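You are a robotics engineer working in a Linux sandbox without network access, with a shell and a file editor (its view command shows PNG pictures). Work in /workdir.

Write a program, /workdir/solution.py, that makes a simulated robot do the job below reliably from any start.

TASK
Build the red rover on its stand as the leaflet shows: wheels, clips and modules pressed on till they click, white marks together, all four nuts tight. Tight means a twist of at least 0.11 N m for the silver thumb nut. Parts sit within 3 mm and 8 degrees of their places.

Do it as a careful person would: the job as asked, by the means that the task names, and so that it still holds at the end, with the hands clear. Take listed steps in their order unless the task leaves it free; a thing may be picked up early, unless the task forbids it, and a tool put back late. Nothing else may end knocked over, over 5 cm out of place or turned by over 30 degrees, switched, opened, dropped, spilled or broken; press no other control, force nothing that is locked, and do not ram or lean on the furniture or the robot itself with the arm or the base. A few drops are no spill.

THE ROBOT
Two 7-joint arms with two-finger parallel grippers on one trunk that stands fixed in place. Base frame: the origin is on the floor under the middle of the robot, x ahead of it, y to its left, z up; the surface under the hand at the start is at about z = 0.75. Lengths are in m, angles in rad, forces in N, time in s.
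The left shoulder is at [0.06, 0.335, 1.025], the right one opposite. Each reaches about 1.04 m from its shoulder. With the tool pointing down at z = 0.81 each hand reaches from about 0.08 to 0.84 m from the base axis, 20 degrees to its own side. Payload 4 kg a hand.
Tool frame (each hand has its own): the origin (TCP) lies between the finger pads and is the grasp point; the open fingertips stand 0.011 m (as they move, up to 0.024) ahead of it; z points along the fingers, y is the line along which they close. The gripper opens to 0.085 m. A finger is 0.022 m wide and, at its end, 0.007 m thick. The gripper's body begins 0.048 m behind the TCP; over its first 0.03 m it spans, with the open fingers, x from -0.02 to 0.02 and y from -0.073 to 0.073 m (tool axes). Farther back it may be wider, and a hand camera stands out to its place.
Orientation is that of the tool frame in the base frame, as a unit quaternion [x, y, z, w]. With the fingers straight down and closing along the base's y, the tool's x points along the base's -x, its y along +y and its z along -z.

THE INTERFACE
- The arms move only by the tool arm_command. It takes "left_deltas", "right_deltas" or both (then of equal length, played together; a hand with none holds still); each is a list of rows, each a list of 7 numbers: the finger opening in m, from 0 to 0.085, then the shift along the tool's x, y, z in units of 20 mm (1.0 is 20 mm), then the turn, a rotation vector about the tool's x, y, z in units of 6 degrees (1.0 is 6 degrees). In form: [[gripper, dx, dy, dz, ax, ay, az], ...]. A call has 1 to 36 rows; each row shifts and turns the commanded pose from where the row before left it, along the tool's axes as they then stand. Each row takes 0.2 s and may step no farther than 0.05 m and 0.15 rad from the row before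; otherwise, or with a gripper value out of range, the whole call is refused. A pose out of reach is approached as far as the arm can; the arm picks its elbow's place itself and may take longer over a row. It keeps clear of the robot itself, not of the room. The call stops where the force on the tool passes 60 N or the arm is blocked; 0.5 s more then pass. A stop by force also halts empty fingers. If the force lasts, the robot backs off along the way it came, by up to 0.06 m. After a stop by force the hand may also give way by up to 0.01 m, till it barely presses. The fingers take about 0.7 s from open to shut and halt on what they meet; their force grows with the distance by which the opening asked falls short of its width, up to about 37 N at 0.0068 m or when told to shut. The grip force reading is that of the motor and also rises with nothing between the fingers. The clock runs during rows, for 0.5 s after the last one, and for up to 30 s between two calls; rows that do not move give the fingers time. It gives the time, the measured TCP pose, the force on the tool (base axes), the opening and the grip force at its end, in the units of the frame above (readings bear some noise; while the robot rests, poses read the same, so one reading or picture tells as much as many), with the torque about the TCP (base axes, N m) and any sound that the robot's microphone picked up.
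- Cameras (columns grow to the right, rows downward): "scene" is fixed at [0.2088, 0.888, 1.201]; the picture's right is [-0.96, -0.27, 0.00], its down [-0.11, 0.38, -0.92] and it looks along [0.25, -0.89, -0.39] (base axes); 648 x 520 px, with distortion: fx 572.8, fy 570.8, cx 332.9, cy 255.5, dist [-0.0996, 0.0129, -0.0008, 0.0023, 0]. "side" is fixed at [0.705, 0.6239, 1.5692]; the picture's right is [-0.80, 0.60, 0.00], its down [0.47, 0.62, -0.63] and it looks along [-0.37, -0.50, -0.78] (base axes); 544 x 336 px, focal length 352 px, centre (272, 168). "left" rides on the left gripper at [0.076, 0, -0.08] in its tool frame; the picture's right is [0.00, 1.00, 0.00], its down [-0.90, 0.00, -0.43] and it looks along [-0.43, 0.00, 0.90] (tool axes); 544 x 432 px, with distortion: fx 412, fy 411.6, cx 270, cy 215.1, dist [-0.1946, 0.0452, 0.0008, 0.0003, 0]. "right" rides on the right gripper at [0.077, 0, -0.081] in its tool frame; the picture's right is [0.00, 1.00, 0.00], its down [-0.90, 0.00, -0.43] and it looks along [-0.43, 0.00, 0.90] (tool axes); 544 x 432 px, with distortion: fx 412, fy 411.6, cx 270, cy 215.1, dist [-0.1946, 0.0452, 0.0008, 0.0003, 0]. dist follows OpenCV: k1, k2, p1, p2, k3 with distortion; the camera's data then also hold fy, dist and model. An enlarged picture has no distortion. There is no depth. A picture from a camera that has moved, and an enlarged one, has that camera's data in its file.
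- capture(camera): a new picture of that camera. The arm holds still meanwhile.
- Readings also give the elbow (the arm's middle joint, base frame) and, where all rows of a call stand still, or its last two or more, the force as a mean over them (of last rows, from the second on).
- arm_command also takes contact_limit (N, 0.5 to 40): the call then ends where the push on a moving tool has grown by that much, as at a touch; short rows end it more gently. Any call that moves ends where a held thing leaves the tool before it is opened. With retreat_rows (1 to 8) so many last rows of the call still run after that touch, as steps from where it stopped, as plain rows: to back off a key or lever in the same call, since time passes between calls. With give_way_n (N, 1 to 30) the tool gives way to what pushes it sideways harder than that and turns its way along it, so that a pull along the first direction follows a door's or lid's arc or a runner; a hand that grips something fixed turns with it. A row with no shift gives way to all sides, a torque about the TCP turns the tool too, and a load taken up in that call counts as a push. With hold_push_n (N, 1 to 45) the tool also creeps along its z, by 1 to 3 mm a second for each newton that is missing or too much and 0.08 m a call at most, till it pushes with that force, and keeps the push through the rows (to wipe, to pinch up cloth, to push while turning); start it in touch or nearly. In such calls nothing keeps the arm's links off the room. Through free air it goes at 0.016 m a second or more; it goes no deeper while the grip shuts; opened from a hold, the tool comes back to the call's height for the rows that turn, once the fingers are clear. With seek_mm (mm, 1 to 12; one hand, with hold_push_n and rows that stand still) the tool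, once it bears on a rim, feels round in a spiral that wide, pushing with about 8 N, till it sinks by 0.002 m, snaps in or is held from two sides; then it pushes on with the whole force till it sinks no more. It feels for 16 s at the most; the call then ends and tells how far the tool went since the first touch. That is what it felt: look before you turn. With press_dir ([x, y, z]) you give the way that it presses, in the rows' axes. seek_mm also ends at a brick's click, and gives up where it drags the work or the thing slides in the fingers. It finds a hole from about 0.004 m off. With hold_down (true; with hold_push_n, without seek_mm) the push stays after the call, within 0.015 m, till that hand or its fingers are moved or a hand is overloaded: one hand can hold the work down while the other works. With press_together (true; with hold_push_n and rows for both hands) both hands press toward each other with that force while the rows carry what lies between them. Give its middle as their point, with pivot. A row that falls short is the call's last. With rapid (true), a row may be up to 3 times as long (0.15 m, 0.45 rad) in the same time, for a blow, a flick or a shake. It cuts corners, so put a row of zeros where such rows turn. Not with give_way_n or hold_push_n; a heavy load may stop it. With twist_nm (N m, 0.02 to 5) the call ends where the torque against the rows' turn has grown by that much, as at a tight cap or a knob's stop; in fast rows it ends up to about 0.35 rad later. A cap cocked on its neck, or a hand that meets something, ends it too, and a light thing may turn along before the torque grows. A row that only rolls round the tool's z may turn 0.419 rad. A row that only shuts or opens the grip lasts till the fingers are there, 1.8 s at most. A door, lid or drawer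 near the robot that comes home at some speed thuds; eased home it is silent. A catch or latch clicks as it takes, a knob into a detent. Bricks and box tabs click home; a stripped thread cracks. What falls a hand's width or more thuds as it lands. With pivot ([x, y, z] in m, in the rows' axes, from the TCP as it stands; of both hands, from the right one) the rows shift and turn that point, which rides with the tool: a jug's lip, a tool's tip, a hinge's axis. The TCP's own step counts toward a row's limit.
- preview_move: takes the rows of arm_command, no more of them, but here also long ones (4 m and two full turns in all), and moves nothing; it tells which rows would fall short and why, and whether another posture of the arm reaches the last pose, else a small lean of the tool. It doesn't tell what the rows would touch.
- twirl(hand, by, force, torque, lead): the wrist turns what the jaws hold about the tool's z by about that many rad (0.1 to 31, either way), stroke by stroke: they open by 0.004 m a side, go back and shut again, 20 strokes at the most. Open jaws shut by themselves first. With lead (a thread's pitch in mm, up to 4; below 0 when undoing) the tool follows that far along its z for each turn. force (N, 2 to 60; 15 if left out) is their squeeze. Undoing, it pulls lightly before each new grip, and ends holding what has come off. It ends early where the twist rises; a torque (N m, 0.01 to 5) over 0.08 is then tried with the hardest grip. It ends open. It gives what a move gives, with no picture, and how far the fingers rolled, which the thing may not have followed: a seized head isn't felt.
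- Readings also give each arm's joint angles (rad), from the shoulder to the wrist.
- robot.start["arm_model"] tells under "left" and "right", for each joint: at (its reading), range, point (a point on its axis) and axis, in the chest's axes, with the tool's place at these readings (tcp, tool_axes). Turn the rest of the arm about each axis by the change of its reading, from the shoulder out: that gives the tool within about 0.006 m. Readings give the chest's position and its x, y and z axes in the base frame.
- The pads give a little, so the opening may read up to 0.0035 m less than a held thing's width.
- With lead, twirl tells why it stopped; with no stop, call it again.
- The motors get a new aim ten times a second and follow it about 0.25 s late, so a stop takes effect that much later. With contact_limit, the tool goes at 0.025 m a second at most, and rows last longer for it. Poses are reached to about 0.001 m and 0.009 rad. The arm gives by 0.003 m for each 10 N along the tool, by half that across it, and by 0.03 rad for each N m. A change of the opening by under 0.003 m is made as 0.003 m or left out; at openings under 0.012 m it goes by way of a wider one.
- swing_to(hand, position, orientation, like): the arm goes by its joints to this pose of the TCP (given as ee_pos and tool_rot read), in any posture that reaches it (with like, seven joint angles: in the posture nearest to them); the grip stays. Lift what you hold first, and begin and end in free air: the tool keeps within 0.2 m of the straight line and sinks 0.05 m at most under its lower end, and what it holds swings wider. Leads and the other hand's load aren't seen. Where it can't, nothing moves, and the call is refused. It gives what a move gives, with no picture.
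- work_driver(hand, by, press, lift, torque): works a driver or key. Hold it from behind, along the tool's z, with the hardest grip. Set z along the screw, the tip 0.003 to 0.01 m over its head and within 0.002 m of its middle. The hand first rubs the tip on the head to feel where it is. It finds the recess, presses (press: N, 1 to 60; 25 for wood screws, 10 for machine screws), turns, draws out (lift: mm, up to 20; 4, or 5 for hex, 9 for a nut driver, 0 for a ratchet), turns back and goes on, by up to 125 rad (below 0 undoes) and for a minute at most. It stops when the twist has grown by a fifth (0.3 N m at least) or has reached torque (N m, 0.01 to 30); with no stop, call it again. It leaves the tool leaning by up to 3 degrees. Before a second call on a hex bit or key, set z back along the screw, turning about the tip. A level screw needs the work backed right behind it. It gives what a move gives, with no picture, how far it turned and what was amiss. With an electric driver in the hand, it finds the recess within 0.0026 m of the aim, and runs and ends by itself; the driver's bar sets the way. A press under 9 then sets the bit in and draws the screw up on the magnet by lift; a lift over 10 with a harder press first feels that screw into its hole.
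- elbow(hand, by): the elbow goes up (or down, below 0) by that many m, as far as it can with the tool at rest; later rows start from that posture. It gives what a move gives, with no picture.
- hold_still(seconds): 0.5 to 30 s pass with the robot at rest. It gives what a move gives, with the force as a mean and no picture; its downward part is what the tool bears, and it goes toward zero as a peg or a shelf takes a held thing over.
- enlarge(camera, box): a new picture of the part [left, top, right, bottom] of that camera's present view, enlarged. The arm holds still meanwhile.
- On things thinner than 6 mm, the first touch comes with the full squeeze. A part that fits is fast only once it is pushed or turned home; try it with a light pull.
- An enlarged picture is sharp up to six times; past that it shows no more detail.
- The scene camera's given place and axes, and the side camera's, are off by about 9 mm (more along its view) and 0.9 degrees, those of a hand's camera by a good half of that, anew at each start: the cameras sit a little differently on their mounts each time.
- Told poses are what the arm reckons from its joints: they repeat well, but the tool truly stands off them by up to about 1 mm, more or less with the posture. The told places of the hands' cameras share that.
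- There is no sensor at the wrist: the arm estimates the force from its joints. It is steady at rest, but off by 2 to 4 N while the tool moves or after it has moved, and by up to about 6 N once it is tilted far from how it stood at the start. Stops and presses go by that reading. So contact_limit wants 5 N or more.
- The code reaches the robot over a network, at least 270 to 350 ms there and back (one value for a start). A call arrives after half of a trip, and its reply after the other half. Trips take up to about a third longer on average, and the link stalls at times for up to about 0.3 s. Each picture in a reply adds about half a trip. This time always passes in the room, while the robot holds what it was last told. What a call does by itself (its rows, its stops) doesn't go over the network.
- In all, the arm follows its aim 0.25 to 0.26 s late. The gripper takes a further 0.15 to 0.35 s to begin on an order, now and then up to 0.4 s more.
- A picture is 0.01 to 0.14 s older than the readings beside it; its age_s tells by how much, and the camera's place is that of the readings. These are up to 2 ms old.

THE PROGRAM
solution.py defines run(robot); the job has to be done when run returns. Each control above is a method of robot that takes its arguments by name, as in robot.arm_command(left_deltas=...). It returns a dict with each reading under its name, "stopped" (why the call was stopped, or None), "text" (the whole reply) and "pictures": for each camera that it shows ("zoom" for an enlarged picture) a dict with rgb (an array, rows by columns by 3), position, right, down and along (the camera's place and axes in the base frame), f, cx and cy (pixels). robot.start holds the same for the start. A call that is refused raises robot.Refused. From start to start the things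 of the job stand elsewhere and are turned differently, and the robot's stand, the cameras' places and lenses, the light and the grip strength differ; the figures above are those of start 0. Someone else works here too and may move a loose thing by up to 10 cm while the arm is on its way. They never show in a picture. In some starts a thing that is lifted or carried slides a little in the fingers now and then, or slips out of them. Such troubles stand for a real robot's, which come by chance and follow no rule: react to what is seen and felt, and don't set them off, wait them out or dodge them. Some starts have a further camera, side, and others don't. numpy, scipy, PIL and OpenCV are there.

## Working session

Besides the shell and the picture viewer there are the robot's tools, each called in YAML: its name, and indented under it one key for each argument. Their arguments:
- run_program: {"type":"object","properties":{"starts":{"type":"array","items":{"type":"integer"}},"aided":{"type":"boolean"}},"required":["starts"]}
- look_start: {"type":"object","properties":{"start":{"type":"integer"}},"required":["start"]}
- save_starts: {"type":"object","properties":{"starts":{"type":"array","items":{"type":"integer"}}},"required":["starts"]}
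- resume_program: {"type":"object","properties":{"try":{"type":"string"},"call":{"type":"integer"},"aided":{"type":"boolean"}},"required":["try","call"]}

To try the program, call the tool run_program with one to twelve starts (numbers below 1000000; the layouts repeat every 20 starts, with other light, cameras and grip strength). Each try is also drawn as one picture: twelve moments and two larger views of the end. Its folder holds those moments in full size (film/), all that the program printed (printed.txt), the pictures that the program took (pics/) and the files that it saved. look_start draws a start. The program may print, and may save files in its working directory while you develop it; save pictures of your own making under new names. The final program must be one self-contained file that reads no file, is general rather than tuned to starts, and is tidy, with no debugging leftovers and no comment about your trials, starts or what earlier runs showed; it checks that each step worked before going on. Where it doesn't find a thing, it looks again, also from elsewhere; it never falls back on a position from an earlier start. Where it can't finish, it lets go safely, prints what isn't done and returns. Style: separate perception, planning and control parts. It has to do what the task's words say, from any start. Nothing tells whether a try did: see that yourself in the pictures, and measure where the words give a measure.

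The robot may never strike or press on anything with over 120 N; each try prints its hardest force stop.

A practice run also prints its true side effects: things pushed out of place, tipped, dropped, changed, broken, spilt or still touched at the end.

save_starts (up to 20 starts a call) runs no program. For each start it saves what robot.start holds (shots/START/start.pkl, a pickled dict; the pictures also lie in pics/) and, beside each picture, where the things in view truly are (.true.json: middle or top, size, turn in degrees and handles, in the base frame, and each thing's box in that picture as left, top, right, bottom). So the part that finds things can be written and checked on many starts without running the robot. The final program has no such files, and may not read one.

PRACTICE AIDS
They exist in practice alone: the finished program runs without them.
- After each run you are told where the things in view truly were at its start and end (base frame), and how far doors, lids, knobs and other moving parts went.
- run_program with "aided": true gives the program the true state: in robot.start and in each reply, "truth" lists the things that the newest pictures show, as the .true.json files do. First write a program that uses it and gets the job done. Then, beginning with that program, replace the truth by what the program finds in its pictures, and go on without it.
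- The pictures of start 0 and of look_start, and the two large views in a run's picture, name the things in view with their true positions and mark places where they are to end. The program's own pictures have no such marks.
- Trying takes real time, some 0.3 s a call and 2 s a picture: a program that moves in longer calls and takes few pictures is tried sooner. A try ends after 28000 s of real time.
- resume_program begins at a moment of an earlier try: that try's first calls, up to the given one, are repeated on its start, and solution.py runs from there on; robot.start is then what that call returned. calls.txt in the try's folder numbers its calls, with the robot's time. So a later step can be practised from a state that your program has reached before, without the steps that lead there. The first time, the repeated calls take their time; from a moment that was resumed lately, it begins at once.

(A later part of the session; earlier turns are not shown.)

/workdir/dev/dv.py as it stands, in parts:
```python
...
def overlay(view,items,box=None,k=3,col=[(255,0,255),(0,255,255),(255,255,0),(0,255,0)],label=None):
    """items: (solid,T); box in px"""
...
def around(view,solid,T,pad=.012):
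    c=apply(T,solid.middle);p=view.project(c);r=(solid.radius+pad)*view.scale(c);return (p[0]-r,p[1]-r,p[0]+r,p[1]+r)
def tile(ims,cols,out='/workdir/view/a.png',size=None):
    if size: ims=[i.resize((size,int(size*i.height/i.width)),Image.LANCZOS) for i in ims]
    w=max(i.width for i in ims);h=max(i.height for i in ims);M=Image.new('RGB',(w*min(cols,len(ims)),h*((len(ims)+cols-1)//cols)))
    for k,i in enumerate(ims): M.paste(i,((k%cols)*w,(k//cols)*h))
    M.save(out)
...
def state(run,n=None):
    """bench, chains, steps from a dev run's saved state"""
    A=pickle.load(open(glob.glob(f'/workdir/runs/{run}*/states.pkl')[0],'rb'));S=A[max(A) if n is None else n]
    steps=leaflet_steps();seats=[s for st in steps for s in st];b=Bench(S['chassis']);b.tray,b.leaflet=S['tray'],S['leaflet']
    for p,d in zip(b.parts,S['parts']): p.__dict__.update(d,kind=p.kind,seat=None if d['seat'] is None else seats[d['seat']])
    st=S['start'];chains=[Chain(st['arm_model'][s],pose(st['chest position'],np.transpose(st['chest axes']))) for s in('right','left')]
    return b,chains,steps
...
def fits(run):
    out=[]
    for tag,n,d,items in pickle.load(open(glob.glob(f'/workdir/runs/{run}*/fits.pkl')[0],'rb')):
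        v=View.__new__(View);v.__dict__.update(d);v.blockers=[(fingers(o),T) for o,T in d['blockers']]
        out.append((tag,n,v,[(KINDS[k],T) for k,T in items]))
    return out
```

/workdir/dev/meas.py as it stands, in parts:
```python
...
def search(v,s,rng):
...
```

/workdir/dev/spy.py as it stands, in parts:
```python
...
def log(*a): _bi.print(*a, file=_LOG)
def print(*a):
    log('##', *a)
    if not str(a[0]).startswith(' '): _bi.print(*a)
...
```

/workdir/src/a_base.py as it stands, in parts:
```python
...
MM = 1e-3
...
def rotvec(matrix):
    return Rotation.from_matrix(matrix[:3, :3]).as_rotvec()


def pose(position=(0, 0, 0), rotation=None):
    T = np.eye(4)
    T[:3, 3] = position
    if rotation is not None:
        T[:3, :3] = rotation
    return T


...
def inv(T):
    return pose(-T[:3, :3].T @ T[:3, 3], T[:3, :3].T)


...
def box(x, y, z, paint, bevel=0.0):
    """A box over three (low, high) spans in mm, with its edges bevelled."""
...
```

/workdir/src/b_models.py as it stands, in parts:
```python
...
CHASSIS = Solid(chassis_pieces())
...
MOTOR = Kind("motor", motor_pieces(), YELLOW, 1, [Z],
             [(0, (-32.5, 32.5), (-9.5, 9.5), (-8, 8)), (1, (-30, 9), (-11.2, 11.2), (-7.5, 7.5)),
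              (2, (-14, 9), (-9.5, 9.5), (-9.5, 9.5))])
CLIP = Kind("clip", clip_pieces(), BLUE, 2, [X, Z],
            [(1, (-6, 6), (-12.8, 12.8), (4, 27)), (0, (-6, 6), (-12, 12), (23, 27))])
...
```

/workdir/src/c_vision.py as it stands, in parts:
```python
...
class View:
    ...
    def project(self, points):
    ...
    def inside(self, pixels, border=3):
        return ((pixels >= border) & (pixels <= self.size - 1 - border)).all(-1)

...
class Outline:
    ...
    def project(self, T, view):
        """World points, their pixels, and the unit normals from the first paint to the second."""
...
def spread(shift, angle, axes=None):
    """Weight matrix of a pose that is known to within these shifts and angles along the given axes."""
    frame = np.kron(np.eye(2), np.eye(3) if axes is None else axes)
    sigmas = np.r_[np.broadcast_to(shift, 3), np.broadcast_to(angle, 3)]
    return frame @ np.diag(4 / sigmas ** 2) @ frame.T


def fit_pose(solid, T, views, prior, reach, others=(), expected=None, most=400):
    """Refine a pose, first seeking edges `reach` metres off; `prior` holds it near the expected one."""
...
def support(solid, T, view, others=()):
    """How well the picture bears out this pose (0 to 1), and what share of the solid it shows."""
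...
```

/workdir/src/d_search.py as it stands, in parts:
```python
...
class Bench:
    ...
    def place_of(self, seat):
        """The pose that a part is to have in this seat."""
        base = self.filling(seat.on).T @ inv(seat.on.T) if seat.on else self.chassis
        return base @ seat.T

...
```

View /workdir/view/a.png

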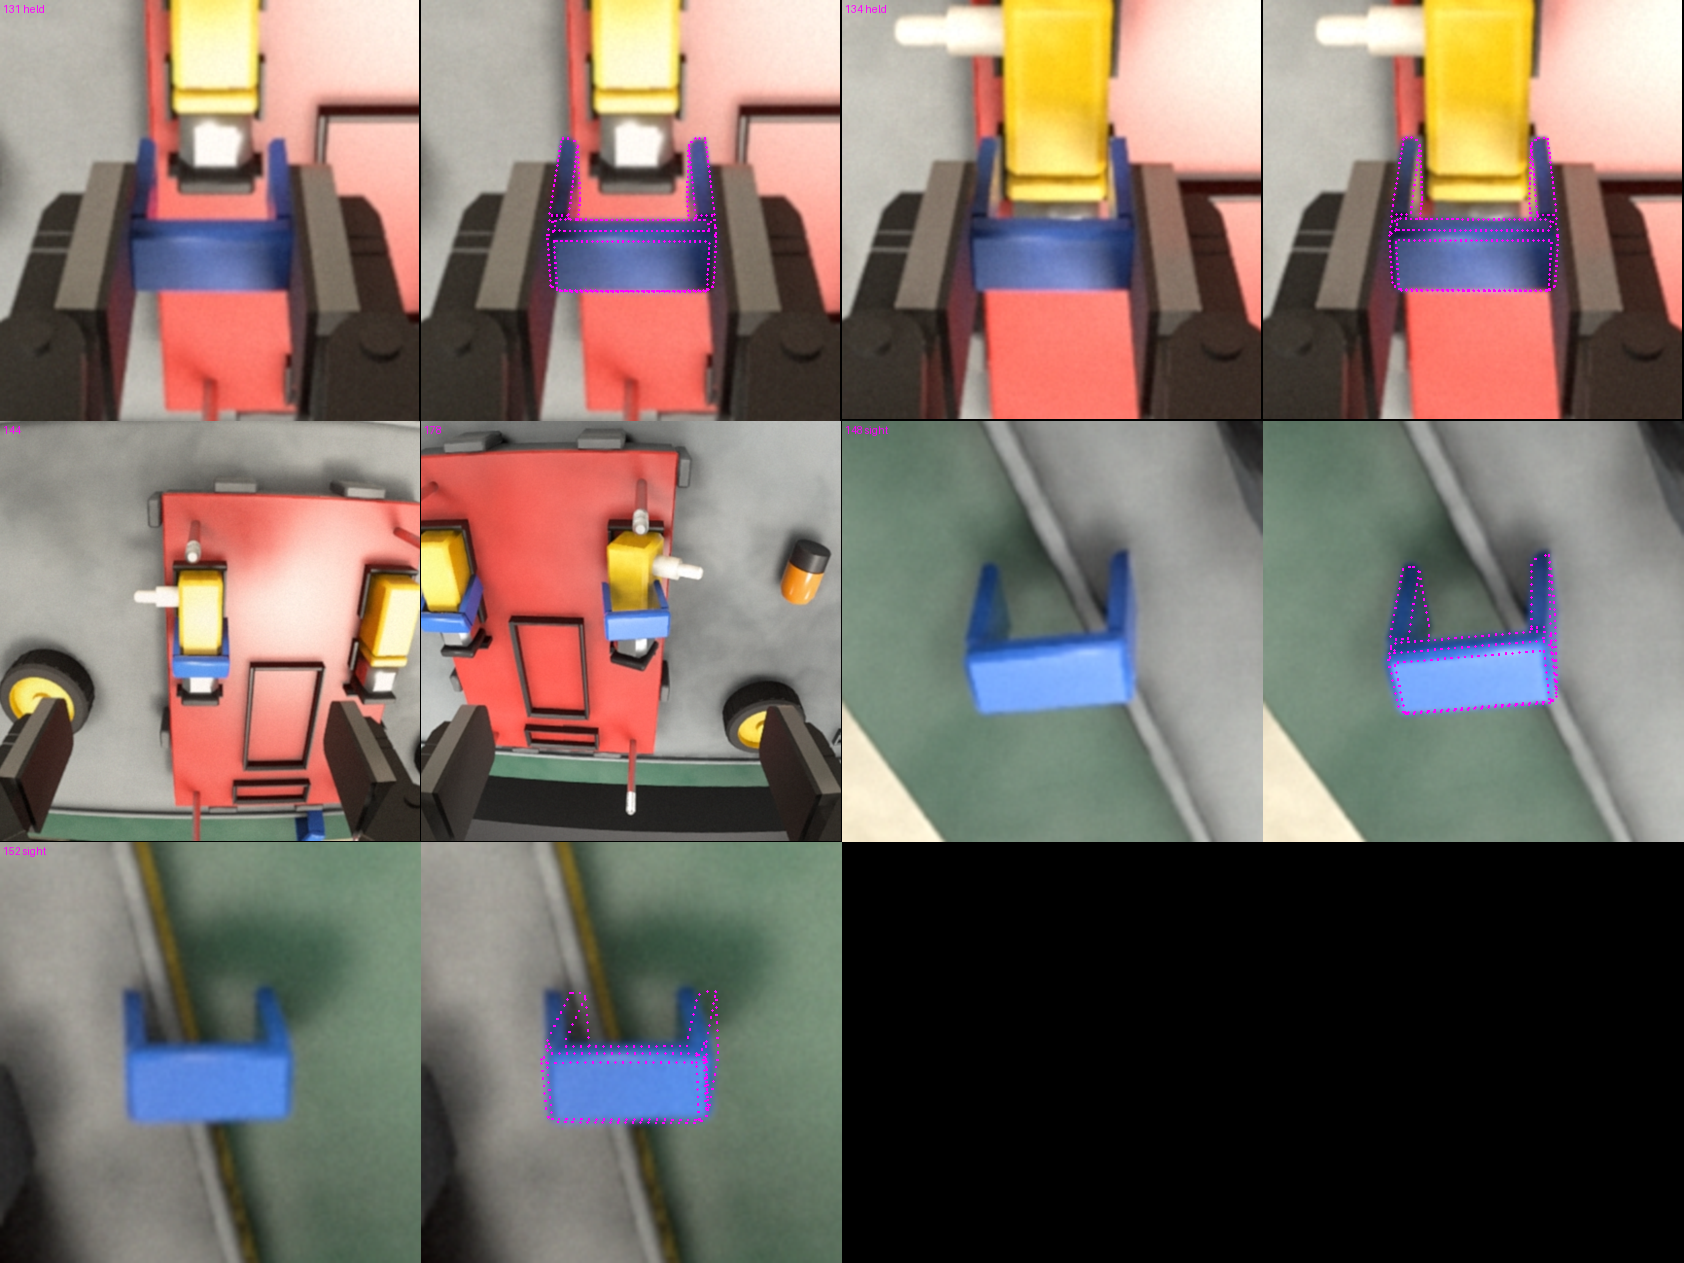

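```bash
cd /workdir/dev; export OMP_NUM_THREADS=1; cat > t17.py <<'E'
from dv import *
F=fits('012');b,ch,steps=state('012',119);ims=[]
seat=steps[1][0];G=b.place_of(seat)
for n in (119,144,178,193):
    v=next(f[2] for f in F if f[1]==n);C=fit_pose(CHASSIS,b.chassis,[v],spread(.8*MM,.003),2*MM,most=600)
    G=C@seat.T;box=around(v,CLIP.solid,G,.022);s=560/(box[2]-box[0])
    if not v.inside(v.project(G[:3,3])): G=C@steps[1][1].T;box=around(v,CLIP.solid,G,.022);s=560/(box[2]-box[0])
    ims+=[overlay(v,[],box,s,label=str(n)),overlay(v,[(CHASSIS,C),(CLIP.solid,G)],box,s)]
    if n==144:
        for dx in (0,3,6):
            T=fit_pose(CLIP.solid,G@pose([dx*MM,0,.004]),[v],spread(5*MM,.2),3*MM,[(MOTOR.solid,C@steps[0][0].T)]);print(dx,(inv(C)@T)[:3,3]/MM,rotvec(inv(C)@T),support(CLIP.solid,T,v))
tile(ims[:6],4)
E
python3 t17.py
```

```text
0 [-35.702 -45.011  -2.37 ] [ 0.009  0.052 -0.   ] (0.2620148242700872, 1.0)
3 [-30.994 -45.018   1.869] [0.005 0.095 0.007] (0.4970224049698418, 1.0)
6 [-32.316 -44.95    1.179] [0.008 0.183 0.012] (0.5140804863861984, 1.0)
```

View /workdir/view/a.png

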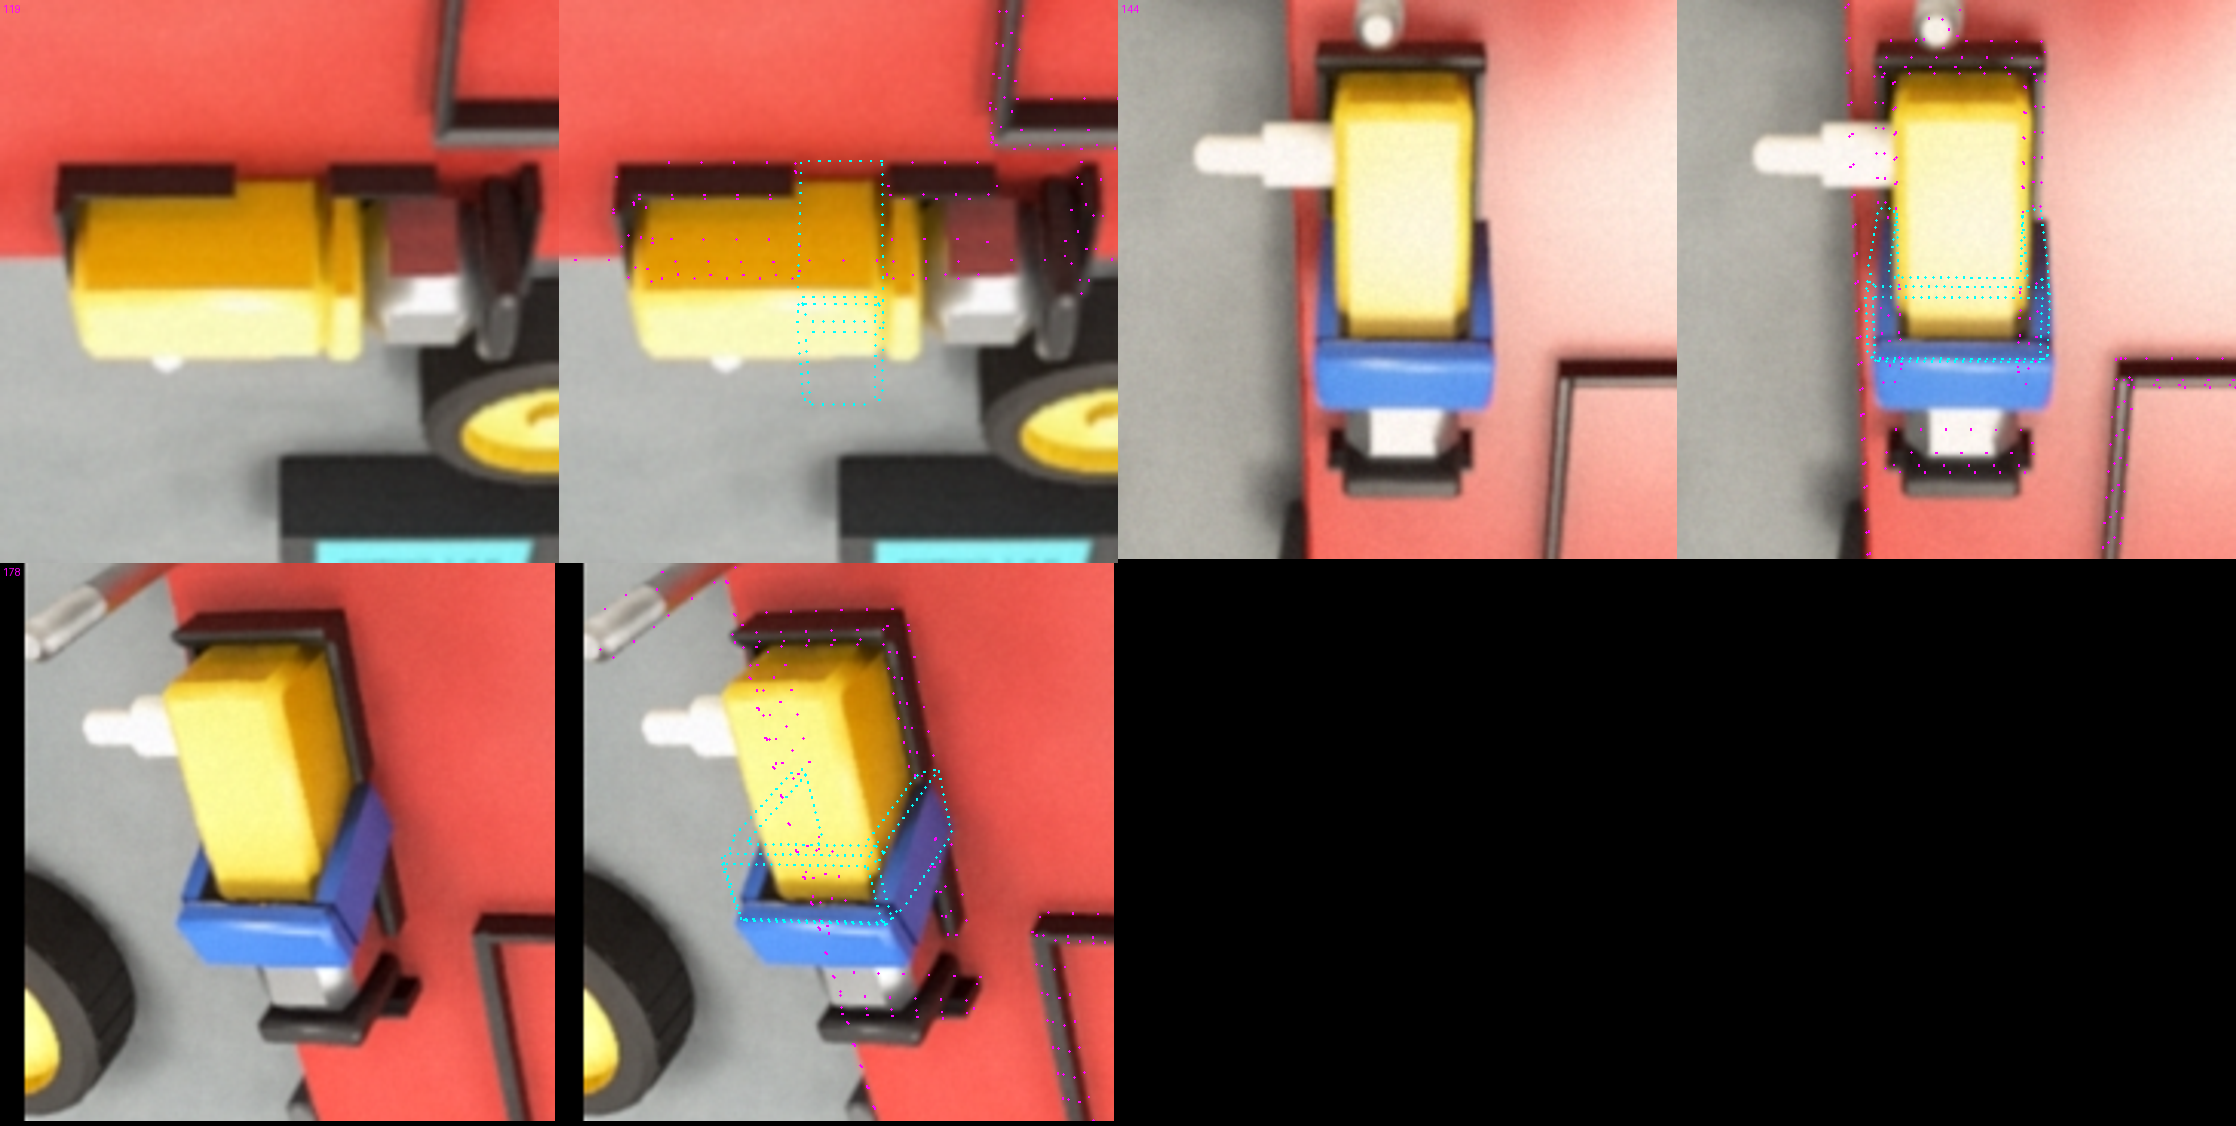

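```bash
cd /workdir; python3 - <<'E'
import re,numpy as np
P=[]
for f in ['runs/012_start0/log.txt','runs/011_start0/log.txt','runs/011_start1/log.txt','runs/011_start2/log.txt']:
    prev=None;bad=False
    for l in open(f):
        if ' swing ' in l or 'hold_push' in l: prev=None
        if 'arm_c' in l: bad='stopped' in l or ('contact' in l and abs(float(re.search(r'F\[(.*?)\]',l).group(1).split()[2]))>2.5)
        if l.startswith('      err'):
            e=np.array(l.split('[')[1].split(']')[0].split(),float)
            if bad or abs(e[:3]).max()>3: prev=None;continue
            if prev is not None: P.append((prev,e))
            prev=e
P=np.array(P);print(len(P))
for k in range(6): print(k,'slope %.2f'%np.polyfit(P[:,0,k],P[:,1,k],1)[0],'sd %.2f %.2f'%(P[:,0,k].std(),P[:,1,k].std()))
E
ls runs/012_start0; sed -n '134,142p' runs/012_start0/calls.txt | cut -c1-300; tail -2 runs/012_start0/log.txt
```

```text
35
0 slope -0.20 sd 0.48 0.44
1 slope -0.29 sd 0.44 0.43
2 slope -0.49 sd 0.43 0.43
3 slope 0.10 sd 2.99 2.35
4 slope -0.09 sd 2.85 2.03
5 slope -0.40 sd 3.39 2.92
calls.txt
film
film.png
fits.pkl
log.txt
pics
printed.txt
solution.py
states.pkl
134 417.6 s capture
135 418.9 s arm_command
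136 421.2 s arm_command
137 423.3 s arm_command
138 425.3 s arm_command
139 427.4 s arm_command
140 429.9 s arm_command
141 431.1 s arm_command
142 433.2 s arm_command

real 1272 s, cpu 61 s
```

```bash
cd /workdir; ls; ls src dev; wc -l src/*.py
```

```text
dev
pics
runs
shots
solution.py
src
start0
view
dev:
build.py
cal5.pkl
ch.pkl
ch2.pkl
data.pkl
dv.py
found0.pkl
found1.pkl
found10.pkl
found2.pkl
found3.pkl
found4.pkl
found5.pkl
found6.pkl
found7.pkl
found8.pkl
found9.pkl
fv.py
kin0.py
lib0.py
log.txt
logm.py
m1.py
m2.py
m3.py
m4.py
m5.py
m6.py
m7.py
meas.py
mk.py
mont.py
ortho.npy
recal.py
shapes.py
spy.py
sum.py
sv.py
t1.py
t10.py
t11.py
t12.py
t13.py
t14.py
t15.py
t16.py
t17.py
t2.py
t3.py
t4.py
t5.py
t6.py
t7.py
t8.py
t9.py
x1.py

src:
a_base.py
b_models.py
c_vision.py
d_search.py
e_kinematics.py
f_grips.py
g_arm.py
h_scout.py
i_builder.py
  230 src/a_base.py
  290 src/b_models.py
  341 src/c_vision.py
  286 src/d_search.py
  186 src/e_kinematics.py
  280 src/f_grips.py
  115 src/g_arm.py
  112 src/h_scout.py
  157 src/i_builder.py
 1997 total
```

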